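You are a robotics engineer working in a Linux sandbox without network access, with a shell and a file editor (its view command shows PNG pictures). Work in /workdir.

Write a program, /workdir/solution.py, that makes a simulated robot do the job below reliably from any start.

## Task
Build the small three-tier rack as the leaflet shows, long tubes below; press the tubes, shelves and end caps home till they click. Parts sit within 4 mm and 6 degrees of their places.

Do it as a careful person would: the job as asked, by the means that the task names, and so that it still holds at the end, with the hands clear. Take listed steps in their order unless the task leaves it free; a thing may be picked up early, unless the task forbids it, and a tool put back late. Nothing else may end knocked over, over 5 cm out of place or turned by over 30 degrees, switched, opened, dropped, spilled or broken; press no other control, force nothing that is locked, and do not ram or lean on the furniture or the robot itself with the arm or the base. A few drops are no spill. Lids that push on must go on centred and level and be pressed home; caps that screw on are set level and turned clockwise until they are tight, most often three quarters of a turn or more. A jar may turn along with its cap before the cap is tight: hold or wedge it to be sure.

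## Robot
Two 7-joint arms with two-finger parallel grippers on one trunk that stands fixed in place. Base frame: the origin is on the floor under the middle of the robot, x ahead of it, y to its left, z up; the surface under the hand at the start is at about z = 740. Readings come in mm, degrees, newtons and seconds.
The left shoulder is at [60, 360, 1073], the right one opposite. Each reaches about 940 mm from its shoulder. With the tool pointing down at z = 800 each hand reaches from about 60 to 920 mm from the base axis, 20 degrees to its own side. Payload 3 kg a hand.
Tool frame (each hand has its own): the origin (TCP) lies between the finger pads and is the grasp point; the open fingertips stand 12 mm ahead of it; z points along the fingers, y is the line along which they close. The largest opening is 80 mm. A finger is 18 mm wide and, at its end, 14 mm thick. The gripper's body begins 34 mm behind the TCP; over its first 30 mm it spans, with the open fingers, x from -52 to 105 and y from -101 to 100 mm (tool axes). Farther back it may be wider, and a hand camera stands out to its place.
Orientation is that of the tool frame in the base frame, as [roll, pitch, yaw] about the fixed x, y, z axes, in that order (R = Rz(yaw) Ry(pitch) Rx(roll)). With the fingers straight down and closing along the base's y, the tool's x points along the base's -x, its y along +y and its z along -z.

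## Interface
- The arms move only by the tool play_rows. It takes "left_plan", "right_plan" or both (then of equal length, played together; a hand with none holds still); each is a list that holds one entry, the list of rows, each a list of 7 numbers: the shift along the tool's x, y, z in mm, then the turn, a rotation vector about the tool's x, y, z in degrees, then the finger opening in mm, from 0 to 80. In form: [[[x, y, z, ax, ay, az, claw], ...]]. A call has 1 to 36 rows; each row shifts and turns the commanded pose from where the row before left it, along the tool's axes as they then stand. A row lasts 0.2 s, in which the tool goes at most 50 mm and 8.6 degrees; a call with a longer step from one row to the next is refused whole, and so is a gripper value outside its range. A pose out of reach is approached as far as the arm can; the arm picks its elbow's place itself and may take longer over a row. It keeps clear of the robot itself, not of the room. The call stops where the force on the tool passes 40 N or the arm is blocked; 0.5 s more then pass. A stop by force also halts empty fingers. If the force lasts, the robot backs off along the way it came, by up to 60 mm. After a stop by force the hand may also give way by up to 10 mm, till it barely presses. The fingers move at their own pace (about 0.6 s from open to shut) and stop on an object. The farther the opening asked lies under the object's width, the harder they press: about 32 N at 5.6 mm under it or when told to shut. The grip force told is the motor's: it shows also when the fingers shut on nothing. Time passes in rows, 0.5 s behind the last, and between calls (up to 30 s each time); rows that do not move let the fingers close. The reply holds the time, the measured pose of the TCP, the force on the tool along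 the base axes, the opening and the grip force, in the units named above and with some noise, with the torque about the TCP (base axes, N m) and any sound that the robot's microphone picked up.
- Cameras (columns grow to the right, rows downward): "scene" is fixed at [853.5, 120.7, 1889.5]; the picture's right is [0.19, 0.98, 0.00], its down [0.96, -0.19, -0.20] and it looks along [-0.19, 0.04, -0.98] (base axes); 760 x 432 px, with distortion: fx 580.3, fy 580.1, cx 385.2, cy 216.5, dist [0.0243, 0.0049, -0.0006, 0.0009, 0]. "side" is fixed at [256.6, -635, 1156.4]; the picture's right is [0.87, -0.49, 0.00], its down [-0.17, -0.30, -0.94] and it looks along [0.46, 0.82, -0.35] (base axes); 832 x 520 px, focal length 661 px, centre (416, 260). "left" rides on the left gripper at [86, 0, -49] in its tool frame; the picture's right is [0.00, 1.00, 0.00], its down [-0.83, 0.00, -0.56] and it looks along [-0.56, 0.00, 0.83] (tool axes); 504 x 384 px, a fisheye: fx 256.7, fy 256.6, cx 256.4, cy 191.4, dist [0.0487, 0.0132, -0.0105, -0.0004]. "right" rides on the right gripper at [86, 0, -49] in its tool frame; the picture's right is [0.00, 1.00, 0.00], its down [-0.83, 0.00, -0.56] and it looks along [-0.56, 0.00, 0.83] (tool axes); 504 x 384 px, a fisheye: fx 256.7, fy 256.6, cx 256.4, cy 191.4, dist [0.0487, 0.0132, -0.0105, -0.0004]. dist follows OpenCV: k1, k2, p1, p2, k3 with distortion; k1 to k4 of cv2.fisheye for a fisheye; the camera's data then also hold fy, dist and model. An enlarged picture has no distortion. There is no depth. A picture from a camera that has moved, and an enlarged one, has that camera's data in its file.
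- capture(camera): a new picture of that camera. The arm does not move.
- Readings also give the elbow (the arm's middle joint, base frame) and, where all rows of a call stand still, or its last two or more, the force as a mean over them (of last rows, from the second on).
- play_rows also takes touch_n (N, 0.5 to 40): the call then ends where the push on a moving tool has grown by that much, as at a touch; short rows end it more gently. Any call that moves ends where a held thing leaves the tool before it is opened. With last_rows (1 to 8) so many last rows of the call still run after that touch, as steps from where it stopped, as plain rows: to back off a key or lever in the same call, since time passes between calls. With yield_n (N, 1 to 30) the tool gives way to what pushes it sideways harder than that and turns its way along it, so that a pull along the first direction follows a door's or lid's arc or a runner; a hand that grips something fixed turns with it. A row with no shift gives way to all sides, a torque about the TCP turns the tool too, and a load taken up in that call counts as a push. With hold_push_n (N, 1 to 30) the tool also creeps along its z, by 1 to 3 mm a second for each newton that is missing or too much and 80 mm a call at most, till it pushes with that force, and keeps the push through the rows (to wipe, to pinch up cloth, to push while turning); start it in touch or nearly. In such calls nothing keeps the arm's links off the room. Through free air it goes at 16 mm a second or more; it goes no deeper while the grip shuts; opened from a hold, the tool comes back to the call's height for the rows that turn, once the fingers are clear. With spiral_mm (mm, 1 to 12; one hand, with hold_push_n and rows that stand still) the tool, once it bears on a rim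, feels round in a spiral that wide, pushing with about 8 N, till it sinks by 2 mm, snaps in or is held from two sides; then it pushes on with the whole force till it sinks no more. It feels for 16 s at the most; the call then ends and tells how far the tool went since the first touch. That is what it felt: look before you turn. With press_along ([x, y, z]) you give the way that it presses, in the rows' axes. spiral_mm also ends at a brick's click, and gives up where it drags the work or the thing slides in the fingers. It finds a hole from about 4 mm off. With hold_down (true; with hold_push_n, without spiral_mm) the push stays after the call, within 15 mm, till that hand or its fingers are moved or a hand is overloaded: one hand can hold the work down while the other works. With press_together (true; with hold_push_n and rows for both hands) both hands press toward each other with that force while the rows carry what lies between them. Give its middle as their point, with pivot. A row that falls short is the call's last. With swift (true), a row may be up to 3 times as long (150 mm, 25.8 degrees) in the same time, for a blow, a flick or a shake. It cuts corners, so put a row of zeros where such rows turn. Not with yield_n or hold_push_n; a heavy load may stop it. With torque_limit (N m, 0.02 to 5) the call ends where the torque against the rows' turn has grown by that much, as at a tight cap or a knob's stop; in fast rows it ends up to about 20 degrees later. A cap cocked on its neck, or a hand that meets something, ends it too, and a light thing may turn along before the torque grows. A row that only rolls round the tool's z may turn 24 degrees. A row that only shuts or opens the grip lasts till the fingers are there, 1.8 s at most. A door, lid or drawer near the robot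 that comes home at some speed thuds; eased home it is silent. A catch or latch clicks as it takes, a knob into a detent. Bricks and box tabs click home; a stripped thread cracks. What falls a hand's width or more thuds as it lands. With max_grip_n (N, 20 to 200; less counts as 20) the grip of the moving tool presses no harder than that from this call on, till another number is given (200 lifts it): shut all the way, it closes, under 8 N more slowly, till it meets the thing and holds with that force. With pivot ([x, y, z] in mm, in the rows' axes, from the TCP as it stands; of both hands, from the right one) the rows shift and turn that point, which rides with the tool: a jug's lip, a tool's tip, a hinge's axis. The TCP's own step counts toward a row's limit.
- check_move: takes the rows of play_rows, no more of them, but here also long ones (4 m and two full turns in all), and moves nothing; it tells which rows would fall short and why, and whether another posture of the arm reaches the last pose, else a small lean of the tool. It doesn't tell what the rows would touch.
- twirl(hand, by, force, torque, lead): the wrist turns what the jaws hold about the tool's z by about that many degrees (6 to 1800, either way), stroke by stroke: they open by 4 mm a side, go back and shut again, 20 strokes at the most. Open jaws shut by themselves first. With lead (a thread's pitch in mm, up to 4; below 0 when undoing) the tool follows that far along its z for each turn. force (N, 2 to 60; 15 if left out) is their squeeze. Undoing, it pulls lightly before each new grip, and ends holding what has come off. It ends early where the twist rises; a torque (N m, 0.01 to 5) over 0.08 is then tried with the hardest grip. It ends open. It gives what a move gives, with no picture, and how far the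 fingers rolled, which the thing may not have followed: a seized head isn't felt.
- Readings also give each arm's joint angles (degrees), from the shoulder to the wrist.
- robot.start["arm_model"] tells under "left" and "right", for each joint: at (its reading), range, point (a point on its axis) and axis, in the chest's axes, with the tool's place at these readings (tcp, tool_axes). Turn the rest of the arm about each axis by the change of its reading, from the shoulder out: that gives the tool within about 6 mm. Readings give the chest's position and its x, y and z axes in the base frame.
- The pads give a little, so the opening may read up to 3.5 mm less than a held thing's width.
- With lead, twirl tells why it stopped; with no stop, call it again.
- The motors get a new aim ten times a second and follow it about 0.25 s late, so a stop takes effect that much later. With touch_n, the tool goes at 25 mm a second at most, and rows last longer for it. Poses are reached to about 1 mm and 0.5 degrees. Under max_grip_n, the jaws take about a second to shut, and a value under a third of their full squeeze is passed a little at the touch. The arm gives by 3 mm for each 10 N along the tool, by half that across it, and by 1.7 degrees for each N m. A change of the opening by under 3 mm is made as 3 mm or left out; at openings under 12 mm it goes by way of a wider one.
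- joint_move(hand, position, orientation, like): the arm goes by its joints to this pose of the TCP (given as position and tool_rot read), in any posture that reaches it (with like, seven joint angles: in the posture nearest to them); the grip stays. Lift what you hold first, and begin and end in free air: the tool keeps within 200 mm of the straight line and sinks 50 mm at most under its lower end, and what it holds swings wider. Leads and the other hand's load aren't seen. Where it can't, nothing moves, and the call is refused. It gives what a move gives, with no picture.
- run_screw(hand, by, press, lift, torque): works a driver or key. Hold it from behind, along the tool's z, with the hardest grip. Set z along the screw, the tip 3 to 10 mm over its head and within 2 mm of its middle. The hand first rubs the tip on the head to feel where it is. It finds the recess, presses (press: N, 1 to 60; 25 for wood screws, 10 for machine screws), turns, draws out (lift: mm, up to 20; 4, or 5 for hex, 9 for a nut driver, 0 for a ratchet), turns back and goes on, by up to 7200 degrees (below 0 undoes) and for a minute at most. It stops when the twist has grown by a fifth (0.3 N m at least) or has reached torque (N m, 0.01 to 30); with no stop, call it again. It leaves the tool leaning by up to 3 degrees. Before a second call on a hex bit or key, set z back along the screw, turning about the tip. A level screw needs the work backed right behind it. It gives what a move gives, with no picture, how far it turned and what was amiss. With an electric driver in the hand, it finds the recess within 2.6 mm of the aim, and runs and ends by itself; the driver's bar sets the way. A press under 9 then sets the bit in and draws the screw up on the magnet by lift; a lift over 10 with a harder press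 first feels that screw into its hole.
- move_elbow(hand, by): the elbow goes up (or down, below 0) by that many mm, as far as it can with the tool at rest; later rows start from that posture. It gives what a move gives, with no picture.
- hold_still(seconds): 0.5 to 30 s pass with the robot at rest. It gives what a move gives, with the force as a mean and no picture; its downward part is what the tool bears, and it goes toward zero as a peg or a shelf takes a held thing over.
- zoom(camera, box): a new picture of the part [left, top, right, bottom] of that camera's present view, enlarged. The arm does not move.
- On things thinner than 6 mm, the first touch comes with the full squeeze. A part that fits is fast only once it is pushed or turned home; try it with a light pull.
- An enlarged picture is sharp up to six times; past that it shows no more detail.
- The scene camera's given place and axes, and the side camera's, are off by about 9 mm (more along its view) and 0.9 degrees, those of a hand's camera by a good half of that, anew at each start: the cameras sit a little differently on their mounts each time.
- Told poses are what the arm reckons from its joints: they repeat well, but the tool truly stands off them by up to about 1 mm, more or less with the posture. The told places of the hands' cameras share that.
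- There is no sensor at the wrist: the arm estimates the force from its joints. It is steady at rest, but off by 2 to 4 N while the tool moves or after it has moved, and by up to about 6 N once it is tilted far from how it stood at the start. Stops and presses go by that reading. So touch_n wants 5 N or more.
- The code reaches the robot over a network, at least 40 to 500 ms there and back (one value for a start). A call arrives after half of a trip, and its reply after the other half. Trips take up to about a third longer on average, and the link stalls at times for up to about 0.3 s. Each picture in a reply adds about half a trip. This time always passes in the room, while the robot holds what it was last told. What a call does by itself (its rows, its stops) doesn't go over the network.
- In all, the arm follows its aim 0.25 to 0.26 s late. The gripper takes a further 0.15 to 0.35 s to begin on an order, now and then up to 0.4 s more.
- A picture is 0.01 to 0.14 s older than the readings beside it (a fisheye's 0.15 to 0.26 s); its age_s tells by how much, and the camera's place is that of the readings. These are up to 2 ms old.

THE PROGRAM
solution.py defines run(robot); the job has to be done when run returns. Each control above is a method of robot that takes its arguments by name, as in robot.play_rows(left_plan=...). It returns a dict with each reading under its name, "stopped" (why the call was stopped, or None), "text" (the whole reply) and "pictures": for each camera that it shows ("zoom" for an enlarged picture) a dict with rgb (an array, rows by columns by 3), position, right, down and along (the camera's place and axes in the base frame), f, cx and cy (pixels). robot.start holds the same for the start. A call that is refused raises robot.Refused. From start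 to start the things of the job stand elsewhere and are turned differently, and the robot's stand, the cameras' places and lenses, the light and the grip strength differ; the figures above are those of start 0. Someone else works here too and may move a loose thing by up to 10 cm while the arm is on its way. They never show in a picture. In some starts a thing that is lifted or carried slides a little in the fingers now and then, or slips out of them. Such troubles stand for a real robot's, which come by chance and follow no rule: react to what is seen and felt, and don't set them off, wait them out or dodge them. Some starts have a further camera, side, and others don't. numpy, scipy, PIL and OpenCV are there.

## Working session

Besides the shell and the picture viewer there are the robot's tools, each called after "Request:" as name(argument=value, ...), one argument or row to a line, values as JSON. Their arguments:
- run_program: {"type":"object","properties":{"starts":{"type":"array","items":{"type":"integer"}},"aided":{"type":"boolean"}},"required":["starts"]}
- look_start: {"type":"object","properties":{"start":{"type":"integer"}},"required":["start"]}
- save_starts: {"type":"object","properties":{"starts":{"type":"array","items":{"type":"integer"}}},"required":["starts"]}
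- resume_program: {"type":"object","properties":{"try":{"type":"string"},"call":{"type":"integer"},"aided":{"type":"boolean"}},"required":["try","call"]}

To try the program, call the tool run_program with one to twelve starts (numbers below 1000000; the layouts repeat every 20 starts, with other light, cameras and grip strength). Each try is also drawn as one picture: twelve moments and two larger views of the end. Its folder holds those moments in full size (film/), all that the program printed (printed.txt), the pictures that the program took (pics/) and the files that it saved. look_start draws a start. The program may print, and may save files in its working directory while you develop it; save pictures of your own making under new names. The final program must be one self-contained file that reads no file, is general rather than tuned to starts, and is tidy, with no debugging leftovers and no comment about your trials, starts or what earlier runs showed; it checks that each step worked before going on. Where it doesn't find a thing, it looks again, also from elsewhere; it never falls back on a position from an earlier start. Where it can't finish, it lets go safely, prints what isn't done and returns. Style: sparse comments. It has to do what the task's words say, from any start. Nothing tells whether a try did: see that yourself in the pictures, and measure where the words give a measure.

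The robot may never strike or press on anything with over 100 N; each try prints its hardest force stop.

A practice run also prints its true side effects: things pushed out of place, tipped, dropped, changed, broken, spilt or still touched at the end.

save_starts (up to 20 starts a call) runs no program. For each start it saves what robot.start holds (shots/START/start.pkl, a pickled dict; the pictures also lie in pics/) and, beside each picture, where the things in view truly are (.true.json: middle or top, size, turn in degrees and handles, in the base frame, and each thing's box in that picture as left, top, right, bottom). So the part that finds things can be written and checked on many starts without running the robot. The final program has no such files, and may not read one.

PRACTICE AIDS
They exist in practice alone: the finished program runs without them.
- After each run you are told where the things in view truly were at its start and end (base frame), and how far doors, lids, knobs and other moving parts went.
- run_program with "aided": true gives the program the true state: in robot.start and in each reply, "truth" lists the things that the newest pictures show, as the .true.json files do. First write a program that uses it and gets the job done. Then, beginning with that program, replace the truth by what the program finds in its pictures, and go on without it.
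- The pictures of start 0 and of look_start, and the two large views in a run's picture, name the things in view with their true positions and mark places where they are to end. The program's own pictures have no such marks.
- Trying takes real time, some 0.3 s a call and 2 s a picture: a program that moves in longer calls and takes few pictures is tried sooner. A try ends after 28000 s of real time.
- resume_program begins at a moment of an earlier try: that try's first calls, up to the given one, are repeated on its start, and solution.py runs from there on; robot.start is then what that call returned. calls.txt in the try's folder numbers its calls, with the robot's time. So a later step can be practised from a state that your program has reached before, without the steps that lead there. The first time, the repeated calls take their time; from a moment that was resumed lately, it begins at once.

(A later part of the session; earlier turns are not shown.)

View /tmp/t.png

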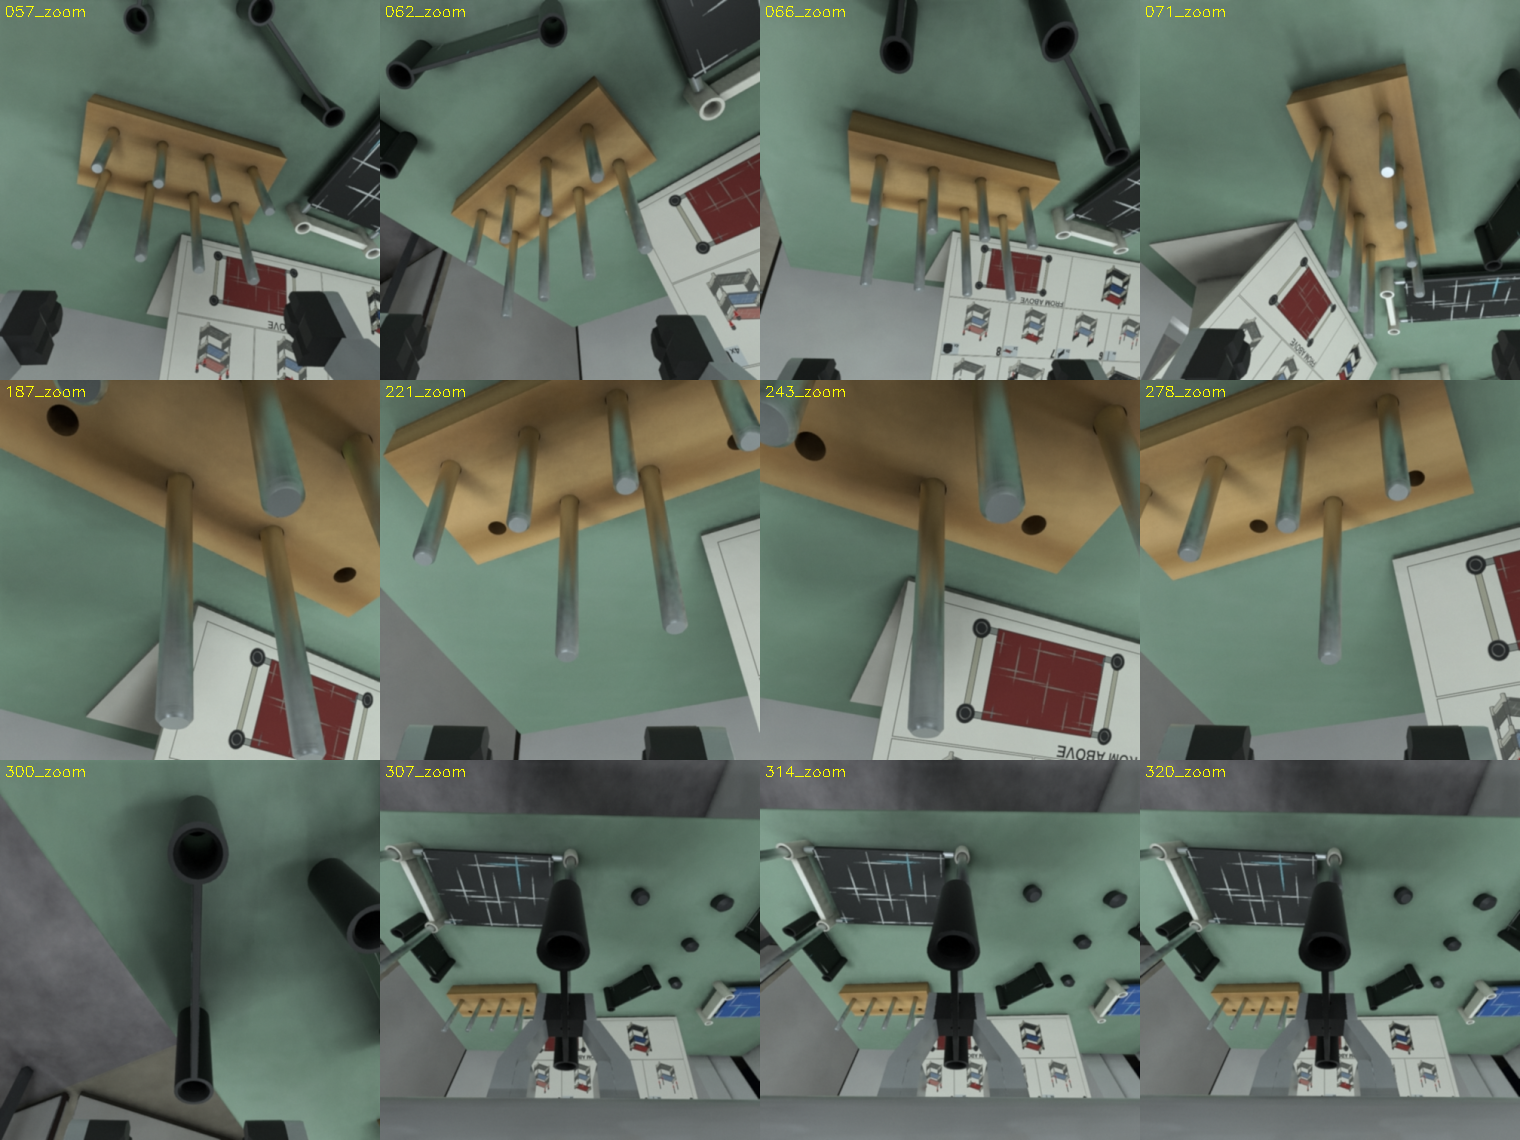

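```bash
cd /workdir && cp solution.py dev/final_050.py && cp -r src dev/src_050 && cat dev/build.py && cat src/c_map.py
```

```text
import sys,re,glob
mode=sys.argv[1] if len(sys.argv)>1 else 'dev'
s=''.join(open(f).read() for f in sorted(glob.glob('/workdir/src/[a-y]_*.py')))
if mode=='final':
    s=''.join(l for l in s.splitlines(True) if not l.strip().startswith('log(') and not l.rstrip().endswith('# dev'))
else:
    s+=open('/workdir/src/z_dev.py').read()+f"STOP={mode!r}\nSAVE={'save' in sys.argv}\n"+'(shifter if np.random.default_rng().random()<.35 else harness)()\n'*('both' in sys.argv)+'decker()\n'*('deck' in sys.argv)+'shifter()\n'*('shifts' in sys.argv)+'harness()\n'*('drops' in sys.argv)+'toppler()\n'*('topple' in sys.argv)+'righter()\n'*('right' in sys.argv)
open('/workdir/solution.py','w').write(s); compile(s,'solution.py','exec'); print(len(s.splitlines()),'lines')

# ---------------------------------------------------------------- finding things on the table

CELL = 3.0
ORIGIN = np.array([220.0, -520.0])
GRID = ORIGIN + CELL * np.stack(np.mgrid[:290, :460], -1)


def cells(xy):
    index = np.round((np.asarray(xy)[..., :2] - ORIGIN) / CELL).astype(int)
    return np.clip(index[..., 0], 0, GRID.shape[0] - 1), np.clip(index[..., 1], 0, GRID.shape[1] - 1)


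def grid_at(z):
    return np.dstack([GRID, np.full(GRID.shape[:2], z)])


def footprint(parts, margin):
    mask = np.zeros(GRID.shape[:2], np.uint8)
    for part in parts:
        corners = (apply(part.T, part.kind.box.corners())[:, :2] - ORIGIN) / CELL
        cv2.fillConvexPoly(mask, cv2.convexHull(np.int32(corners[:, ::-1].round())), 1)
    return cv2.dilate(mask, disc(margin)) > 0


def distance_map(free):
    """Distance to the nearest cell that isn't free; negative inside such cells."""
    inside, outside = (cv2.distanceTransform(mask.astype(np.uint8), cv2.DIST_L2, 5) for mask in (free, ~free))
    return CELL * np.clip(inside - outside, -500, 500)


def opened(mask, kernel):
    return cv2.morphologyEx(np.uint8(mask), cv2.MORPH_OPEN, kernel)


def far_distance(top):
    """Distance to what lies behind the table top."""
    behind = np.cumsum(top[::-1], axis=0)[::-1] == 0
    return distance_map(opened(behind & top.any(0), np.ones((1, 9))) == 0)


def ramp(x, lo, hi):
    return np.clip((x - lo) / (hi - lo), 0, 1)


def disc(radius):
    return cv2.getStructuringElement(cv2.MORPH_ELLIPSE, (2 * int(radius / CELL) + 1,) * 2)


def stencil(shape, yaw):
    """The mean over the cells where shape(x, y) holds, as a filter kernel."""
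    x, y = CELL * np.mgrid[-48:49, -48:49]
    c, s = np.cos(np.radians(yaw)), np.sin(np.radians(yaw))
    mask = shape(abs(c * x + s * y), abs(c * y - s * x))
    return (mask / mask.sum()).astype(np.float32)


def match(terms, yaws):
    """Best score and yaw in each cell; a term is (map, shape, weight)."""
    scores = np.array([sum(weight * cv2.filter2D(image, -1, stencil(shape, yaw)) for image, shape, weight in terms)
                       for yaw in yaws])
    return scores.max(0), np.asarray(yaws)[scores.argmax(0)]


def peaks(score, yaw, floor, apart, most):
    score = score.copy()
    for _ in range(most):
        best = np.unravel_index(score.argmax(), score.shape)
        if score[best] < floor:
            return
        yield flat(*GRID[best], TABLE, yaw[best])
        score[norm(GRID - GRID[best], axis=2) < apart] = -np.inf


class Terrain:
    """The table with the shelves and the block on it, as ground for a tube to lie on."""

    def __init__(self, things):
        self.heights, self.bars = np.full(GRID.shape[:2], TABLE), []
        for thing in things:
            x, y, _ = abs(apply(inv(thing.T), grid_at(0))).transpose(2, 0, 1)
            areas = [((x < 100) & (y < 46), BLOCK.height)]
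            if thing.kind in SHELVES:
                areas = [((x < 83) & (y < 56), CLOTH_HEIGHT), ((abs(x - 105) < 6) & (y < 56), BAR_HEIGHT),
                         (np.hypot(x - 105, y - 52) < 9, SOCKET_HEIGHT)]
                self.bars += [apply(thing.T, Box((99 * s, -61, 7), (111 * s, 61, 35)).corners()) for s in (-1, 1)]
            for area, height in areas:
                self.heights[area] = thing.T[2, 3] + height

    def lay(self, kind, stands):
        """How a tube rests along the x axis of each level pose: with its middle as low as can be."""
        along, tilts = np.linspace(-0.5, 0.5, 31) * kind.height, np.arange(-30, 31)
        under = np.float32(self.heights[cells(apply_each(stands, along[:, None] * [1, 0, 0]))])
        middles = (under[:, None] - np.float32(np.tan(np.radians(tilts))[:, None] * along)).max(2) + 0.01 * abs(tilts)
        leaning = np.array([frame(R=rot([0, 90 - tilt, 0])) @ flat(0, 0, -kind.height / 2) for tilt in tilts])
        poses = stands @ leaning[middles.argmin(1)]
        poses[:, 2, 3] += middles.min(1) + kind.size[0] / 2 - stands[:, 2, 3]
        return poses

    def best_lying(self, views, kind, stands):
        """A tube's edges mirror what lies round it, but its back shows as a stripe that is paler or of another hue."""
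        poses, beyond, scores = self.lay(kind, stands), np.array([3, 6, 9]), 0
        points = apply_each(poses, np.r_[-beyond, kind.height + beyond, np.linspace(2, kind.height - 2, 24)][:, None] * UP)
        for view in views:
            image, aside = np.log(view.image + 15), unit(np.cross(poses[:, None, :3, 2], points - view.eye))
            for bar in self.bars:
                if view.inside(view.project(bar)).any():
                    cv2.fillConvexPoly(image, cv2.convexHull(np.int32(view.project(bar))), [np.nan] * 3)
            across = np.array([sample(image, view.project(points + k * aside)) for k in (-7.5, 7.5, -3, -1, 1, 3)])
            sides, back = across[:2], across[2:].mean(0)
            contrast = np.maximum(back.min(2) - sides.min(3).max(0), 0) + 2 * (back - sides).std(3).min(0)
            shown = np.nan_to_num(contrast / (contrast + 0.25), nan=0.3) * view.inside(view.project(points))
            scores += (shown[:, 6:].mean(1) - 0.5 * shown[:, :6].mean(1)) / len(views)
        return Part(kind, poses[scores.argmax()]), scores.max()

    def locate(self, views, tube):
        for span, step in (14, 2), (2.4, 0.6):
            moves = np.array([flat(2 * x, y, 0, turn) for x, y, turn in product(steps(span, step), repeat=3)])
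            tube, quality = self.best_lying(views, tube.kind, level(tube.stand) @ moves)
        return tube, quality


def nearest(views, T, count, blockers=()):
    """The wide pictures that show the place best."""
    def rank(view):
        points = T[:3, 3] + [[50, 0, 10], [0, 0, 10], [-50, 0, 10]]
        seen = view.sees(points) & ~hidden(blockers, points, view.eye, 6)
        return norm(view.eye - T[:3, 3]) + 300 * (~seen).sum()
    return sorted(views, key=rank)[:count]


class Survey:
    """Colour maps of the table, merged from wide pictures."""
    COLOURS = ("table", "dark", "red", "blue", "wood", "other", "green")

    def __init__(self, views, blockers=()):
        self.views, self.blockers, self.layers = views, list(blockers), {}
        hands = {view.hand for view in views}
        tints = {hand: self.table_tint([view for view in views if view.hand == hand]) for hand in hands}
        self.colours = [self.classify(view, tints[view.hand]) for view in views]

    @staticmethod
    def tint(image):
        log = np.log(image + 10)
        return log[..., [0, 2]] - log[..., 1:2]

    def table_tint(self, views):
        ground = grid_at(TABLE)[::3, ::3]
        tints = np.vstack([self.tint(sample(view.image, view.project(ground)))[
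            view.sees(ground) & (norm(ground - view.eye, axis=2) < 480)] for view in views])
        greenness = -tints.sum(1)
        centre = np.median(tints[greenness > np.percentile(greenness, 50)], axis=0)
        for _ in range(5):
            centre = np.median(tints[norm(tints - centre, axis=1) < 0.08], axis=0)
        return centre

    def classify(self, view, table_tint):
        tint = self.tint(view.image) - table_tint
        red, blue = tint[..., 0], tint[..., 1]
        light = view.image.mean(2)
        alike = ramp(norm(tint, axis=2), 0.125, 0.08)
        bare = (alike * (light > 0.5 * np.median(light[alike > 0.5]))).astype(np.float32)
        spread = [cv2.GaussianBlur(cv2.resize(image, None, fx=0.25, fy=0.25, interpolation=cv2.INTER_AREA), (0, 0), 7)
                  for image in (bare * light, bare)]
        around = cv2.resize((spread[0] + 1e-3 * np.median(light)) / (spread[1] + 1e-3), light.shape[::-1])
        dark = ramp(light / around, 0.65, 0.45) * ramp(norm(tint, axis=2), 0.5, 0.35)
        table = alike * (1 - dark)
        wood = ramp(red, 0.12, 0.2) * ramp(blue, -0.06, -0.13)
        layers = table, dark, ramp(red, 0.5, 0.65), ramp(blue, 0.3, 0.42), wood, 1 - table, -(red + blue) / 2
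        return np.dstack(layers).astype(np.float16)

    def layer(self, colour, height):
        """How much of that colour the pictures show at that height over the table; near pictures count more."""
        if height not in self.layers:
            points, total, weights = grid_at(TABLE + height), 0, 0
            for view, colours in zip(self.views, self.colours):
                seen = view.sees(points)
                seen[seen] = ~hidden(self.blockers, points[seen], view.eye, 6)
                weight = np.float32(seen * (400 / norm(points - view.eye, axis=2)) ** 6)[..., None]
                total, weights = total + sample(np.float32(colours), view.project(points)) * weight, weights + weight
            unseen = np.float32([-(name == "green") for name in self.COLOURS])
            self.layers[height] = np.where(weights > 1e-4, total / (weights + 1e-9), unseen)
        return self.layers[height][..., self.COLOURS.index(colour)].copy()

    def nearest(self, T, count):
        return nearest(self.views, T, count, self.blockers)

    def find_large(self, kind, taken):
        """Pose of a shelf or the block, or None."""
        other = self.layer("other", CLOTH_HEIGHT)
        if kind is BLACK:
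            colour = other - sum(self.layer(name, CLOTH_HEIGHT) for name in ("red", "blue", "wood"))
        else:
            colour = self.layer({RED: "red", BLUE: "blue", BLOCK: "wood"}[kind], CLOTH_HEIGHT)
        a, b = (98, 44) if kind is BLOCK else (81, 54)
        long, wide = kind.size[0] / 2, kind.size[1] / 2
        terms = [(colour, lambda x, y: (x < a) & (y < b), 1.0),
                 (other, lambda x, y: (x < long + 22) & (y < wide + 22) & ((x > long + 4) | (y > wide + 4)), -0.7)]
        if kind is BLACK:
            terms += [(other, lambda x, y: (abs(x - 100) < 9) & (y < 58), 0.3)]
        else:
            terms += [(colour, lambda x, y: (x < a + 16) & (y < b + 16) & ((x > a + 4) | (y > b + 4)), -0.5)]
        score, yaw = match(terms, np.arange(0, 180, 5))
        score[taken] = -1
        found = [locate(self.nearest(T, 1), kind.model, T, 15, 7.5, blockers=self.blockers)
                 for T in peaks(score, yaw, 0.3, 60, 3)]
        T, quality = likeliest(found)
        log('large', kind.name, score.max(), [f[1] for f in found])
        return T if quality > 0.3 else None

    def find_tubes(self, block):
        """The tubes that may stand in the block, likeliest first; each row holds one length."""
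        views, rows = self.nearest(block.T, 3), []
        blockers = block.model + self.blockers
        for kind, holes in product(TUBES, (HOLES[:4], HOLES[4:])):
            tubes = [Part(kind, block.T @ flat(x, y, HOLE_FLOOR)) for x, y in holes]
            rows.append([(fit(views, kind.model, tube.T, [1, 1] + [0.01] * 4, (3, 2), blockers=blockers)[1], tube)
                         for tube in tubes])
        log('tubes', np.array([[q for q, _ in row] for row in rows]).ravel())
        found = max(rows[0] + rows[3], rows[1] + rows[2], key=lambda found: sum(quality for quality, _ in found))
        return [tube for quality, tube in sorted(found, key=lambda f: -f[0]) if quality > 0.1]

    def table_top(self, parts):
        """The cells that are bare table or lie under or between the parts, up to the leaflet's foot and corners."""
        top = self.layer("table", 0) > 0.5
        rows = top.mean(1) > 0.3 * top.mean(1).max()
        green = cv2.GaussianBlur(self.layer("green", 0), (0, 0), 1)
        top &= np.percentile(green[rows], 80, axis=0) > -0.045
        _, labels, stats, _ = cv2.connectedComponentsWithStats(opened(top | footprint(parts, 6), disc(7)))
        top = (labels == 1 + stats[1:, cv2.CC_STAT_AREA].argmax()).astype(np.uint8)
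        top = cv2.morphologyEx(np.pad(top, 40), cv2.MORPH_CLOSE, disc(75))[40:-40, 40:-40] > 0
        paper = (self.layer("other", 0) - self.layer("dark", 0) > 0.5) & ~footprint(parts, 12)
        corners = opened(paper, np.ones((11, 11))) & top & (far_distance(top) < 60)
        return top & (np.cumsum(corners, axis=0) == 0)

    def match_outline(self, kind, lean, allowed, floor, yaws):
        """Like match, but by the edges in the nearest pictures."""
        model, places = placed(kind.model, resting(kind, lean)), grid_at(TABLE + floor)[allowed]
        scores = np.zeros((len(yaws), *allowed.shape), np.float32)
        for score, yaw in zip(scores, yaws):
            T = flat(*places.mean(0), yaw)
            score[allowed] = np.mean([edge_scores(view, model, [T], apply(inv(T), places), CELL)[:, 0]
                                      for view in self.nearest(T, 5)], axis=0)
        return scores.max(0), np.asarray(yaws)[scores.argmax(0)]

    def spot(self, kind, lean, terms, allowed, floor, blockers, count):
        """Parts at the best matches of a template, or else of their outline, with a score and how well they are seen."""
        yaws = [0] if kind in ROUND and not lean else np.arange(0, 180, 4)
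        score, yaw = match(terms, yaws) if terms else self.match_outline(kind, lean, allowed, floor, yaws)
        for T in peaks(np.where(allowed, score, 0), yaw, 0.3 if kind in ROUND else 0.4, 18, 3 * count):
            guess = Part(kind, raised(T, floor) @ resting(kind, lean))
            seen, quality = locate_part(self.nearest(raised(T, floor), 2), guess, 4, 3, blockers=blockers + self.blockers)
            log('small', kind.name, lean, floor, guess.xy, yaw_of(T), score[cells(T[:3, 3])], quality)
            yield quality + score[cells(T[:3, 3])], quality, Part(kind, seen)

    def find_small(self, wanted, allowed, blockers=(), floor=0):
        """Panels and caps in the allowed cells, that high over the table: a few more than wanted, likeliest first."""
        low, middle, high = (self.layer("dark", floor + height) for height in (9, 26, 44))
        tall = np.minimum(np.minimum(low, middle), high)
        standing = [(tall, lambda x, y: np.hypot(x, y - 52) < 7, 0.6), (tall, lambda x, y: (x < 2.5) & (y < 42), 0.4),
                    (tall, lambda x, y: (abs(x - 15) < 4) & (y < 40), -0.3)]
        found = list(self.spot(PANEL, 0, standing, allowed, floor, [*blockers], wanted[PANEL]))
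        free = allowed & ~footprint(self.best_apart(found, wanted[PANEL], 0.42), 15)
        grey = free * (self.layer("other", floor + 9) - sum(self.layer(name, floor + 9) for name in ("red", "blue", "wood")))
        lying = [(grey, lambda x, y: (x < 23) & (y < 58), 1.0),
                 (grey, lambda x, y: (x < 42) & (y < 78) & ((x > 31) | (y > 67)), -1.0)]
        found += self.spot(PANEL, 90, lying, free, floor, [*blockers], wanted[PANEL])
        panels = self.best_apart(found, wanted[PANEL] + 2, 0.25)
        sure = panels[:wanted[PANEL]]
        dot = [(low, lambda x, y: np.hypot(x, y) < 10, 1.0), (low, lambda x, y: abs(np.hypot(x, y) - 23) < 3, -1.0)]
        found = self.spot(CAP, 0, dot, allowed & ~footprint(sure, 9), floor, [*blockers, *models(sure)], wanted[CAP])
        return panels + self.best_apart(found, wanted[CAP] + 2, 0.2)

    def find_lying(self, tube, allowed, blockers):
        other, half = self.layer("other", 5) - self.layer("dark", 5), tube.height / 2
        stroke = [(other, lambda x, y: (x < half - 3) & (y < 3.5), 1.0),
                  (other, lambda x, y: (x < half) & (abs(y - 15) < 4), -1.0)]
        return self.best_apart(self.spot(tube, 90, stroke, allowed, 0, blockers, 1), 2, 0.3)

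    def find_near(self, part, floors):
        """Looks for the outline alone, as tubes mirror the table and dark parts are lost on the black shelf."""
        near, found = norm(GRID - part.xy, axis=2) < 80, []
        for area, floor in floors:
            for lean, allowed in (0, near & area), (90, near & (distance_map(area) > 20) & (floor > 0)):
                if allowed.any() and (not lean or part.kind is PANEL):
                    found += self.spot(part.kind, lean, None, allowed, floor, [], 1)
        return self.best_apart(found, 3, 0.4)

    def find_lying_near(self, tube, terrain):
        views, shifts = self.nearest(tube.T, 3), np.array([flat(x, y, 0) for x in steps(110, 12) for y in steps(110, 3)])
        found = [terrain.best_lying(views, tube.kind, flat(*tube.xy, TABLE, yaw) @ shifts) for yaw in range(0, 180, 4)]
        return self.best_apart([(quality, quality, part) for part, quality in found], 3, 0.27)

    @staticmethod
    def best_apart(found, count, floor):
        parts = []
        for _, quality, part in sorted(found, key=lambda f: -f[0]):
            inner = (part.surface + part.surface.mean(0)) / 2
            clash = any(other.kind.box.distance(apply(inv(other.T), inner)).min() < 0 for other in parts)
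            if quality > floor and not clash and len(parts) < count:
                parts.append(part)
        return parts
```

```bash
cd /workdir && grep -h "mount right" runs/04[0-6]_start*/log.txt | awk 'NR%4==0' | head -50
```

```text
[102|100] mount right [-1.02  3.35 -0.39  0.11  0.24  0.49] [ 821.26 -168.01  740.57] 97.78 0.9
[90|93] mount right [ 1.32  2.03  8.35  0.09 -0.27  0.07] [ 792.17 -157.06  741.52] 78.9 0.77
[122|109] mount right [ 8.92 -2.13 -8.31 -0.06 -0.08  0.91] [813.76 -62.09 740.  ] 94.2 0.8
[96|98] mount right [-1.41  0.88 -6.75  0.16  0.11 -0.22] [ 821.35 -130.43  740.  ] 85.82 0.81
[102|99] mount right [-0.85  2.27  3.27 -1.01 -0.12 -0.57] [ 687.03 -115.07  740.  ] 103.18 0.84
[103|102] mount right [-1.13  0.69  0.53  0.36 -0.26 -0.2 ] [ 807.64 -126.56  740.  ] 87.46 0.84
[104|103] mount right [ 0.52 -0.67 -0.4   0.23  0.56 -0.08] [705.15  19.74 740.  ] 82.67 0.84
[98|97] mount right [-0.92 -0.21  4.87 -0.17 -0.31  0.08] [ 750.66 -192.6   740.  ] 89.33 0.8
[91|84] mount right [-0.47 -3.59 -4.41  0.01 -0.02 -0.14] [764.08 -48.56 740.  ] 90.08 0.87
[100|103] mount right [ 2.24  1.44 -8.58 -0.17 -0.25  0.32] [ 624.54 -169.51  740.  ] 77.93 0.8
[96|94] mount right [ 2.34 -2.89  2.48 -0.14 -0.15  0.34] [ 821.85 -166.89  740.  ] 97.75 0.79
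[106|93] mount right [-5.17 -3.52  3.57 -0.35 -0.48  0.4 ] [782.97 -93.71 740.  ] 66.81 0.81
[106|96] mount right [ 5.67 -0.5  -8.12  0.08 -0.02 -0.09] [ 743.8  -113.22  740.  ] 76.96 0.82
[102|97] mount right [ 11.59  -2.43 -12.09   0.17  -0.22   0.29] [ 562.38 -133.45  740.  ] 87.66 0.59
[113|96] mount right [-6.86  0.37 -3.45 -0.28 -0.17 -0.5 ] [726.93  46.22 740.  ] 87.47 0.88
[95|88] mount right [-4.55  2.82  9.83 -0.04  0.17  0.1 ] [ 685.55 -155.75  740.  ] 91.97 0.85
[105|212] mount right [-2.9  -0.23  5.66  0.24 -0.27 -0.38] [723.93 -26.68 740.  ] 87.15 0.87
[115|137] mount right [ 1.49  2.77 -8.13  0.36 -0.33  0.33] [ 661.85 -201.78  740.  ] 68.59 0.83
[98|130] mount right [-0.37 -0.4  -4.23 -0.25  0.26  0.54] [ 645.24 -205.82  740.  ] 90.73 0.79
[95|196] mount right [-7.82 -0.34  5.81  0.18 -0.28 -0.7 ] [ 705.18 -159.29  740.  ] 101.26 0.83
[116|223] mount right [ 1.79 -2.07  2.31  0.27  0.48 -0.28] [ 783.16 -163.85  740.  ] 109.93 0.85
[99|196] mount right [ 0.62 -1.47 -2.94  0.24  0.27 -0.02] [ 792.51 -157.72  740.  ] 78.87 0.8
[100|93] mount right [-2.94 -0.28  5.62  0.21 -0.26 -0.38] [723.96 -26.65 740.  ] 87.16 0.86
[120|103] mount right [ 1.65  1.94 -7.97  0.3  -0.39  0.06] [ 662.06 -201.81  740.  ] 68.87 0.85
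[107|99] mount right [-0.45 -0.26 -4.35 -0.25  0.27  0.5 ] [ 645.31 -205.64  740.  ] 90.81 0.79
[93|82] mount right [-7.76 -0.31  5.79  0.15 -0.27 -0.66] [ 705.17 -159.1   740.  ] 101.21 0.83
[113|102] mount right [ 1.57 -1.7   2.15  0.27  0.52 -0.18] [ 783.   -163.77  740.  ] 109.83 0.86
[99|90] mount right [ 0.61 -1.05 -2.83  0.26  0.28  0.15] [ 792.52 -157.69  740.  ] 78.7 0.8
[106|116] mount right [-2.86 -0.36  5.66  0.21 -0.27 -0.39] [723.91 -26.78 740.  ] 87.18 0.87
[125|126] mount right [ 1.72  2.29 -8.04  0.34 -0.39  0.13] [ 661.99 -201.79  740.  ] 68.8 0.85
[110|118] mount right [-0.33 -0.43 -4.12 -0.29  0.27  0.49] [ 645.19 -205.74  740.  ] 90.82 0.78
[99|113] mount right [-7.58 -0.12  5.68  0.17 -0.3  -0.59] [ 705.05 -159.18  740.  ] 101.15 0.83
[115|104] mount right [ 1.61 -1.32  2.25  0.31  0.51 -0.12] [ 783.06 -163.7   740.  ] 109.79 0.85
[99|95] mount right [ 0.62 -1.18 -2.88  0.28  0.26  0.06] [ 792.62 -157.68  740.  ] 78.83 0.8
```

```bash
cd /workdir && python3 dev/build.py survey save
```

```text
2264 lines
```

Request:
run_program(
  starts=[180],
  aided=true,
)

```text
start 180: the program ran to its end; ended at 702 s after 326 calls; force stops 0; side effects: none; picture: runs/051_start180/film.png
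truly, at the start (base frame, mm): black rack shelf middle [721.0, 151.0, 759.0], turned -2.0 degrees; stiff side panel middle [493.0, -151.0, 766.0], turned -4.0 degrees; stiff side panel middle [591.0, -214.0, 766.0], turned -118.0 degrees; stiff side panel middle [682.0, -13.0, 766.0], turned -25.0 degrees; stiff side panel middle [645.0, -143.0, 766.0], turned 96.0 degrees; long rack tube middle [832.0, 13.0, 807.0], turned -85.0 degrees; long rack tube middle [836.0, -34.0, 807.0], turned -85.0 degrees; long rack tube middle [840.0, -82.0, 807.0], turned -85.0 degrees; long rack tube middle [844.0, -130.0, 807.0], turned -85.0 degrees; blue rack shelf middle [792.0, 553.0, 759.0], turned -85.0 degrees; short rack tube middle [784.0, 10.0, 790.0], turned -85.0 degrees; short rack tube middle [788.0, -38.0, 790.0], turned -85.0 degrees; short rack tube middle [792.0, -86.0, 790.0], turned -85.0 degrees; short rack tube middle [796.0, -134.0, 790.0], turned -85.0 degrees; red rack shelf middle [577.0, 608.0, 759.0], turned 128.0 degrees; end cap middle [553.0, 343.0, 750.0], turned 179.0 degrees
truly, at the end (base frame, mm): black rack shelf middle [721.0, 151.0, 759.0], turned -2.0 degrees; stiff side panel middle [493.0, -151.0, 766.0], turned -4.0 degrees; stiff side panel middle [591.0, -214.0, 766.0], turned -118.0 degrees; stiff side panel middle [682.0, -13.0, 766.0], turned -25.0 degrees; stiff side panel middle [645.0, -143.0, 766.0], turned 96.0 degrees; long rack tube middle [832.0, 13.0, 807.0], turned -85.0 degrees; long rack tube middle [836.0, -34.0, 807.0], turned -85.0 degrees; long rack tube middle [840.0, -82.0, 807.0], turned -85.0 degrees; long rack tube middle [844.0, -130.0, 807.0], turned -85.0 degrees; blue rack shelf middle [792.0, 553.0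, 759.0], turned -85.0 degrees; short rack tube middle [784.0, 10.0, 790.0], turned -85.0 degrees; short rack tube middle [788.0, -38.0, 790.0], turned -85.0 degrees; short rack tube middle [792.0, -86.0, 790.0], turned -85.0 degrees; short rack tube middle [796.0, -134.0, 790.0], turned -85.0 degrees; red rack shelf middle [577.0, 608.0, 759.0], turned 128.0 degrees; end cap middle [553.0, 343.0, 750.0], turned 179.0 degrees
Trouble: checkpoint
Trouble: checkpoint
Trouble: checkpoint
Trouble: checkpoint
Trouble: checkpoint
Trouble: checkpoint
Stopped: too many troubles. Not fitted: long tube, long tube, long tube, long tube, side panel, side panel, blue shelf, short tube, short tube, short tube, short tube, side panel, side panel, red shelf, end cap, end cap, end cap, end cap
```

```bash
cd /workdir && python3 dev/build.py final; grep -h "mount\|large\|tubes" runs/051_start180/log.txt | cut -c1-150 | grep -v "large [rb]l\?[eua]" | head -70; ls runs/051_start180 | head -40
```

```text
2064 lines
[36|34] large tube block 0.57 [0.91]
[36|36] tubes [0.59 0.53 0.49 0.51 0.4  0.46 0.38 0.35 0.51 0.45 0.44 0.5  0.64 0.6  0.58 0.54]
[54|53] mount left [ 0.37 -0.33  0.09 -0.5  -0.45  0.  ] [730.69 151.73 740.  ] -1.66 0.85
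[60|59] mount left [ 9.54 -3.9   0.36 -0.58 -0.43  0.03] [720.88 151.36 740.  ] -1.68 0.83
[66|65] mount left [10.   -3.26  0.53 -0.55 -0.54  0.22] [721.01 151.39 740.  ] -1.88 0.79
[74|73] mount left [10.08 -3.48  0.54 -0.57 -0.55  0.19] [720.95 151.38 740.  ] -1.83 0.86
[84|81] mount right [ 0.44 -0.01  0.68  0.09 -0.3  -0.  ] [817.41 -61.55 740.  ] 94.69 0.81
[91|87] mount right [ 2.4  -0.7   0.61  0.16 -0.21 -0.62] [814.95 -61.76 740.  ] 95.31 0.76
[98|94] mount right [ 2.71 -1.41  0.49  0.6  -0.24 -1.57] [814.96 -62.29 740.  ] 96.18 0.76
[105|100] mount right [ 2.77 -3.06  0.55  0.29 -0.29 -1.8 ] [815.21 -61.82 740.  ] 96.49 0.77
[105|103] large tube block 0.59 [0.91]
[105|105] tubes [0.32 0.32 0.47 0.51 0.26 0.34 0.47 0.49 0.27 0.32 0.44 0.54 0.45 0.57 0.7  0.69]
[154|155] large tube block 0.63 [0.9]
[154|157] tubes [0.27 0.4  0.53 0.61 0.31 0.5  0.56 0.51 0.26 0.36 0.49 0.53 0.43 0.59 0.72 0.73]
[170|171] mount left [ 0.6  -0.38  0.23 -0.5  -0.45  0.01] [730.54 151.68 740.  ] -1.63 0.85
[175|176] mount left [ 9.46 -3.62  0.24 -0.51 -0.42  0.03] [721.01 151.28 740.  ] -1.65 0.83
[181|183] mount left [ 9.78 -3.27  0.39 -0.57 -0.49  0.32] [721.08 151.32 740.  ] -1.96 0.79
[189|189] mount left [ 9.84 -3.31  0.37 -0.57 -0.49  0.3 ] [721.05 151.36 740.  ] -1.94 0.85
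[200|204] mount right [ 0.32  0.26  0.82  0.09 -0.3  -0.03] [817.65 -61.38 740.  ] 94.71 0.81
[208|211] mount right [ 2.08 -0.03  0.66  0.15 -0.2  -0.42] [815.46 -61.74 740.  ] 95.1 0.75
[214|218] mount right [ 2.39 -1.42  0.66  0.74 -0.23 -1.83] [815.48 -62.52 740.  ] 96.4 0.76
[221|224] mount right [ 2.64 -3.73  0.61  0.26 -0.26 -1.93] [815.46 -62.23 740.  ] 96.57 0.78
[221|227] large tube block 0.63 [0.89]
[221|229] tubes [0.26 0.37 0.55 0.59 0.27 0.49 0.54 0.51 0.26 0.31 0.48 0.51 0.41 0.57 0.73 0.73]
[271|278] large tube block 0.56 [0.84]
[271|280] tubes [0.31 0.37 0.42 0.52 0.28 0.44 0.52 0.46 0.27 0.39 0.49 0.52 0.35 0.55 0.64 0.62]
[285|295] mount left [ 0.57 -0.43  0.15 -0.5  -0.42  0.01] [730.21 151.65 740.  ] -1.64 0.86
[291|300] mount left [ 9.24 -3.56  0.27 -0.54 -0.41  0.02] [721.01 151.4  740.  ] -1.65 0.84
[297|307] mount left [ 9.82 -3.24  0.5  -0.6  -0.54  0.24] [721.15 151.47 740.  ] -1.9 0.78
[305|314] mount left [ 9.95 -3.06  0.48 -0.55 -0.56  0.34] [720.97 151.43 740.  ] -1.97 0.85
[317|326] mount right [ 0.42  0.63  0.73  0.11 -0.26 -0.04] [817.03 -61.14 740.  ] 94.74 0.83
[323|333] mount right [ 2.18 -0.09  0.57  0.16 -0.19 -0.49] [815.08 -61.64 740.  ] 95.18 0.77
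[328|337] mount right [ 2.45 -0.95  0.41  0.65 -0.19 -1.61] [815.14 -62.06 740.  ] 96.19 0.75
[335|344] mount right [ 2.46 -3.33  0.4   0.26 -0.23 -1.88] [815.34 -61.9  740.  ] 96.54 0.79
[335|347] large tube block 0.56 [0.86]
[335|349] tubes [0.32 0.36 0.4  0.51 0.25 0.44 0.54 0.46 0.27 0.38 0.47 0.52 0.35 0.52 0.63 0.59]
[386|406] large tube block 0.59 [0.89]
[386|408] tubes [0.34 0.25 0.46 0.47 0.23 0.4  0.5  0.46 0.29 0.26 0.48 0.55 0.38 0.57 0.74 0.64]
[401|425] mount left [ 0.57 -0.42  0.19 -0.49 -0.44  0.01] [730.45 151.68 740.  ] -1.63 0.85
[406|432] mount left [ 9.61 -3.4   0.2  -0.5  -0.44  0.03] [720.94 151.57 740.  ] -1.65 0.83
[413|438] mount left [ 9.77 -2.79  0.34 -0.5  -0.48  0.29] [721.04 151.54 740.  ] -1.92 0.81
[421|447] mount left [ 9.84 -3.09  0.35 -0.52 -0.5   0.24] [720.94 151.45 740.  ] -1.87 0.86
[430|456] mount right [ 0.4   0.48  0.76  0.11 -0.27 -0.04] [817.19 -61.16 740.  ] 94.71 0.81
[437|463] mount right [ 1.93 -0.55  0.62  0.18 -0.17 -0.65] [815.31 -61.55 740.  ] 95.31 0.77
[444|470] mount right [ 2.34 -1.02  0.49  0.66 -0.2  -1.57] [815.35 -62.01 740.  ] 96.14 0.76
[451|477] mount right [ 2.45 -3.08  0.51  0.3  -0.25 -1.76] [815.5  -61.89 740.  ] 96.41 0.78
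[451|481] large tube block 0.59 [0.89]
[451|483] tubes [0.33 0.34 0.52 0.53 0.25 0.39 0.5  0.45 0.27 0.35 0.55 0.55 0.36 0.57 0.76 0.64]
[501|541] large tube block 0.63 [0.9]
[501|543] tubes [0.31 0.43 0.46 0.61 0.3  0.49 0.57 0.47 0.28 0.41 0.44 0.53 0.42 0.62 0.71 0.69]
[519|563] mount left [ 0.58 -0.44  0.34 -0.52 -0.42  0.01] [730.54 151.84 740.  ] -1.64 0.84
[525|570] mount left [ 9.38 -3.82  0.06 -0.57 -0.38  0.03] [721.04 151.53 740.  ] -1.65 0.83
[531|576] mount left [ 9.57 -2.95  0.23 -0.52 -0.45  0.34] [721.14 151.45 740.  ] -1.97 0.79
[539|585] mount left [ 9.81 -2.75  0.26 -0.47 -0.46  0.35] [720.95 151.58 740.  ] -1.96 0.86
[550|596] mount right [ 0.37  0.18  0.96  0.09 -0.22 -0.03] [817.62 -61.22 740.  ] 94.74 0.82
[556|602] mount right [ 2.17 -0.49  0.84  0.16 -0.17 -0.73] [815.44 -61.11 740.  ] 95.43 0.73
[561|608] mount right [ 2.59 -0.83  1.01  0.67 -0.26 -1.61] [815.46 -61.8  740.  ] 96.24 0.77
[569|615] mount right [ 2.58 -3.47  0.74  0.24 -0.25 -1.78] [815.48 -61.97 740.  ] 96.45 0.77
[569|619] large tube block 0.64 [0.9]
[569|621] tubes [0.3  0.38 0.42 0.59 0.28 0.44 0.56 0.48 0.27 0.35 0.41 0.53 0.37 0.57 0.72 0.7 ]
[620|678] large tube block 0.57 [0.88]
[620|681] tubes [0.31 0.32 0.41 0.5  0.26 0.4  0.54 0.42 0.3  0.32 0.46 0.57 0.31 0.53 0.63 0.59]
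[637|699] mount left [ 0.55 -0.49  0.13 -0.46 -0.43  0.02] [730.59 151.65 740.  ] -1.65 0.86
[643|706] mount left [ 9.72 -3.59  0.18 -0.52 -0.41  0.03] [720.89 151.69 740.  ] -1.66 0.82
[649|712] mount left [ 9.64 -2.7   0.26 -0.46 -0.43  0.32] [721.   151.53 740.  ] -1.97 0.79
[658|720] mount left [ 9.82 -2.94  0.3  -0.47 -0.46  0.25] [720.86 151.55 740.  ] -1.88 0.85
[669|731] mount right [ 0.43  0.6   0.62  0.1  -0.27 -0.04] [817.11 -60.95 740.  ] 94.73 0.82
[675|737] mount right [ 2.37 -0.21  0.44  0.17 -0.17 -0.43] [814.99 -61.82 740.  ] 95.11 0.76
[680|743] mount right [ 2.64 -0.47  0.34  0.61 -0.19 -1.22] [815.04 -62.22 740.  ] 95.83 0.77
[687|749] mount right [ 2.62 -2.1   0.43  0.32 -0.23 -1.51] [815.38 -61.73 740.  ] 96.19 0.76
calls.txt
film
film.png
log.txt
o001_map.png
o002_cal.jpg
o002_cal.pkl
o003_cal.jpg
o003_cal.pkl
o004_cal.jpg
o004_cal.pkl
o005_cal.jpg
o005_cal.pkl
o006_cal.jpg
o006_cal.pkl
o007_cal.jpg
o007_cal.pkl
o008_cal.jpg
o008_cal.pkl
o009_cal.jpg
o009_cal.pkl
o010_map.png
o011_map.png
o012_cal.jpg
o012_cal.pkl
o013_cal.jpg
o013_cal.pkl
o014_cal.jpg
o014_cal.pkl
o015_cal.jpg
o015_cal.pkl
o016_cal.jpg
o016_cal.pkl
o017_cal.jpg
o017_cal.pkl
o018_cal.jpg
o018_cal.pkl
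o019_cal.jpg
o019_cal.pkl
o020_map.png
```

```bash
cd /workdir && P=runs/051_start180; python3 dev/tile.py /tmp/t.png 2 760 $P/o006_cal.jpg $P/o007_cal.jpg $P/o008_cal.jpg $P/o009_cal.jpg; sed -n 1,275p src/a_geom.py
```

```text
"""Builds the three-tier rack with both arms, guided by the hand cameras.

Lengths are in mm, angles in degrees. Poses are 4x4 matrices; a part's origin is the middle of its foot.
"""
from collections import Counter
from dataclasses import dataclass, replace
from itertools import chain, product

import cv2
import numpy as np
from numpy.linalg import inv, norm
from scipy.optimize import least_squares, linear_sum_assignment
from scipy.spatial import KDTree
from scipy.spatial.transform import Rotation


class Trouble(Exception):
    """A step went wrong; it may work after a fresh look."""


class Slipped(Trouble):
    """The load left the fingers."""


# ---------------------------------------------------------------- geometry

def rot(vector):
    return Rotation.from_rotvec(vector, degrees=True).as_matrix()


def rotvec(R):
    return Rotation.from_matrix(R).as_rotvec(degrees=True)


def frame(position=(0, 0, 0), R=np.eye(3)):
    T = np.eye(4)
    T[:3, :3], T[:3, 3] = R, position
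    return T


def flat(x, y, z, yaw=0.0):
    c, s = np.cos(np.radians(yaw)), np.sin(np.radians(yaw))
    return np.array([[c, -s, 0, x], [s, c, 0, y], [0, 0, 1, z], [0, 0, 0, 1]])


def raised(T, dz):
    return flat(0, 0, dz) @ T


def twist(six):
    return frame(six[:3], rot(six[3:]))


def untwist(T):
    return np.r_[T[:3, 3], rotvec(T[:3, :3])]


def apply(T, points):
    return np.asarray(points, float) @ T[:3, :3].T + T[:3, 3]


def apply_each(poses, points):
    return np.asarray(points, float) @ poses[:, :3, :3].transpose(0, 2, 1) + poses[:, None, :3, 3]


def unit(v):
    return v / np.maximum(norm(v, axis=-1, keepdims=True), 1e-9)


def wrap(angle, period=360):
    return (angle + period / 2) % period - period / 2


def yaw_of(T):
    return np.degrees(np.arctan2(-T[..., 0, 1], T[..., 1, 1]))


def lean_of(T):
    return np.degrees(np.arccos(np.clip(T[2, 2], -1, 1)))


def down(position, yaw=0.0, tilt=0.0):
    """Tool pose with the fingers down. At yaw 0 the camera is on the robot's side; tilt lowers the camera."""
    c, s = np.cos(np.radians(tilt)), np.sin(np.radians(tilt))
    return flat(*position, yaw) @ frame(R=[[-c, 0, s], [0, 1, 0], [-s, 0, -c]])


class Round:
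    """A cylinder or cone along z. Rims 0 and 1 are its foot and its top."""

    def __init__(self, height, radius, top_radius=None, rims=(0, 1), bore=None):
        self.height, self.r0, self.r1 = height, radius, top_radius or radius
        self.rings = [((0, self.r0), (height, self.r1))[k] for k in rims] + ([(height, bore)] if bore else [])

    def edges(self, eye, step):
        points, tangents = [np.zeros((0, 3))], [np.zeros((0, 3))]
        for z, r in self.rings:
            a = np.linspace(0, 2 * np.pi, int(3 * np.pi * r / step) + 6, endpoint=False)
            points.append(np.c_[r * np.cos(a), r * np.sin(a), a * 0 + z])
            tangents.append(np.c_[-np.sin(a), np.cos(a), a * 0])
        grazing = (self.r0 + (self.r1 - self.r0) * eye[2] / self.height) / max(norm(eye[:2]), 1e-6)
        if abs(grazing) < 1:
            n = int(self.height / step) + 1
            for a in np.arctan2(eye[1], eye[0]) + np.arccos(grazing) * np.array([-1, 1]):
                out = np.array([np.cos(a), np.sin(a), 0])
                side = (self.r1 - self.r0) * out + [0, 0, self.height]
                points.append(self.r0 * out + (np.arange(n)[:, None] + 0.5) / n * side)
                tangents.append(np.tile(unit(side), (n, 1)))
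        return np.vstack(points), np.vstack(tangents)

    def hides(self, points, eye, grow):
        ray = eye - points
        dz = np.where(abs(ray[:, 2]) < 1e-9, 1e-9, ray[:, 2])
        a, b = (-grow - points[:, 2]) / dz, (self.height + grow - points[:, 2]) / dz
        lo, hi = np.maximum(np.minimum(a, b), 0), np.minimum(np.maximum(a, b), 1)
        nearest = -(points[:, :2] * ray[:, :2]).sum(1) / np.maximum((ray[:, :2] ** 2).sum(1), 1e-9)
        hit = np.zeros(len(points), bool)
        for t in (lo, hi, np.clip(nearest, lo, hi)):
            q = points + t[:, None] * ray
            hit |= np.hypot(q[:, 0], q[:, 1]) < self.r0 + (self.r1 - self.r0) * q[:, 2] / self.height + grow
        return hit & (lo < hi)


class Box:
    """A box; only its edges along the given axes are looked for in pictures."""

    def __init__(self, lo, hi, axes=(0, 1, 2)):
        self.lo, self.hi, self.axes = np.minimum(lo, hi) * 1.0, np.maximum(lo, hi) * 1.0, axes

    def corners(self):
        return np.array(list(product(*zip(self.lo, self.hi))))

    def edges(self, eye, step):
        points, tangents = [np.zeros((0, 3))], [np.zeros((0, 3))]
        for k, a, b in product(self.axes, (self.lo, self.hi), (self.lo, self.hi)):
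            n = int((self.hi[k] - self.lo[k]) / step / 2) + 1
            line = np.zeros((n, 3))
            line[:, k] = self.lo[k] + (np.arange(n) + 0.5) / n * (self.hi[k] - self.lo[k])
            line[:, k - 1], line[:, k - 2] = a[k - 1], b[k - 2]
            points.append(line)
            tangents.append(np.tile(np.eye(3)[k], (n, 1)))
        return np.vstack(points), np.vstack(tangents)

    def hides(self, points, eye, grow):
        ray = np.where(abs(eye - points) < 1e-9, 1e-9, eye - points)
        a, b = (self.lo - grow - points) / ray, (self.hi + grow - points) / ray
        return np.maximum(np.minimum(a, b).max(1), 0) < np.minimum(np.maximum(a, b).min(1), 1)

    def distance(self, points):
        beyond = np.maximum(self.lo - points, points - self.hi)
        return norm(np.maximum(beyond, 0), axis=-1) + np.minimum(beyond.max(-1), 0)

    def surface(self, step=14):
        axes = [np.linspace(a, b, int(np.ceil((b - a) / step)) + 1) for a, b in zip(self.lo, self.hi)]
        points = np.stack(np.meshgrid(*axes), -1).reshape(-1, 3)
        return points[self.distance(points) > -1e-6]


def placed(model, T):
    """A model is a list of (solid, pose)."""
    return [(solid, T @ pose) for solid, pose in model]


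def hidden(model, points, eye, grow):
    hit = np.zeros(len(points), bool)
    for solid, pose in model:
        back = inv(pose)
        hit |= solid.hides(apply(back, points), apply(back, eye), grow)
    return hit


# ---------------------------------------------------------------- the parts

HERE, UP = np.eye(4), np.array([0.0, 0.0, 1.0])
TABLE = 740.0
SOCKETS = [(105 * i, 52 * j) for i in (-1, 1) for j in (-1, 1)]
SOCKET_HEIGHT, SOCKET_DEPTH, BAR_HEIGHT, CLOTH_HEIGHT, CAP_DEPTH = 38, 14, 31.5, 24, 5
HOLES = [(48 * i - 72, 24 * j) for j in (-1, 1) for i in range(4)]
HOLE_FLOOR = 5


@dataclass(eq=False)
class Kind:
    name: str
    model: list
    size: tuple
    dark: bool = False

    def __post_init__(self):
        x, y, self.height = self.size
        self.box = Box((-x / 2, -y / 2, 0), (x / 2, y / 2, self.height))
        self.surface = self.box.surface()


def shelf_kind(name):
    along_x = rot([0, 90, 0])
    model = [(Round(SOCKET_HEIGHT, 9, bore=6.5), flat(x, y, 0)) for x, y in SOCKETS]
    model += [(Box((-82.8, -52, CLOTH_HEIGHT - 1), (82.8, 52, CLOTH_HEIGHT), axes=(1,)), HERE)]
    for s in (-1, 1):
        model += [(Box((-4, -52, 7), (4, 52, BAR_HEIGHT), axes=()), flat(105 * s, 0, 0)),
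                  (Round(210, 4, rims=()), frame((-105, 52 * s, 19), along_x)),
                  (Round(165.6, 4.8, rims=()), frame((-82.8, 52 * s, 19), along_x))]
    return Kind(name, model, (228, 122, SOCKET_HEIGHT))


def tube_kind(name, length):
    model = [(Round(length - 2, 5, rims=(0,)), flat(0, 0, 1)), (Round(1, 5, 4, rims=(1,)), flat(0, 0, length - 1))]
    return Kind(name, model, (10, 10, length))


BLACK, BLUE, RED = (shelf_kind(colour + " shelf") for colour in ("black", "blue", "red"))
LONG, SHORT = tube_kind("long tube", 125), tube_kind("short tube", 90)
PANEL = Kind("side panel", [(Round(52, 9, bore=7), flat(0, 52 * s, 0)) for s in (-1, 1)]
             + [(Box((-1.5, -44, 0), (1.5, 44, 52), axes=(1,)), HERE)], (18, 122, 52), dark=True)
CAP = Kind("end cap", [(Round(15, 12), HERE), (Round(5, 12, 7.2, rims=(1,)), flat(0, 0, 15))], (24, 24, 20), dark=True)
BLOCK = Kind("tube block", [(Box((-100, -46, 0), (100, 46, 26)), HERE)], (200, 92, 26))
SHELVES, TUBES, ROUND, SMALL = (BLACK, BLUE, RED), (LONG, SHORT), (LONG, SHORT, CAP), (LONG, SHORT, CAP, PANEL)


def resting(kind, lean):
    """The pose of a part that rests over the origin with its top leaning toward x."""
    if not lean:
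        return HERE
    T = frame(R=rot([0, lean, 0])) @ flat(0, 0, -kind.height / 2)
    return raised(T, -min(apply(pose, solid.edges(UP, 1)[0])[:, 2].min() for solid, pose in placed(kind.model, T)))


@dataclass(eq=False)
class Part:
    kind: Kind
    T: np.ndarray

    @property
    def middle(self):
        return apply(self.T, UP * self.kind.height / 2)

    @property
    def xy(self):
        return self.middle[:2]

    @property
    def lean(self):
        return round(lean_of(self.T))

    @property
    def rolls(self):
        return self.kind in TUBES and self.lean > 0

    @property
    def stand(self):
        """The level pose under a part that rests."""
        return self.T @ inv(resting(self.kind, self.lean))

    @property
    def model(self):
        return placed(self.kind.model, self.T)

    @property
    def surface(self):
        return apply(self.T, self.kind.surface)

    def at_rest(self, floor):
        """The part as it is likely to stand or lie once let go; all but a cap look the same upside down."""
        axis = self.T[:3, 2] * (1 if self.kind is CAP or self.T[2, 2] > 0 else -1)
        if axis[2] > 0.7:
            return Part(self.kind, flat(*self.xy, floor, yaw_of(self.T)))
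        return Part(self.kind, flat(*self.xy, floor, np.degrees(np.arctan2(axis[1], axis[0]))) @ resting(self.kind, 90))

    def near(self, other, distance):
        return self.kind is other.kind and norm(self.xy - other.xy) < distance


def models(parts):
    return [solid for part in parts for solid in part.model]
```

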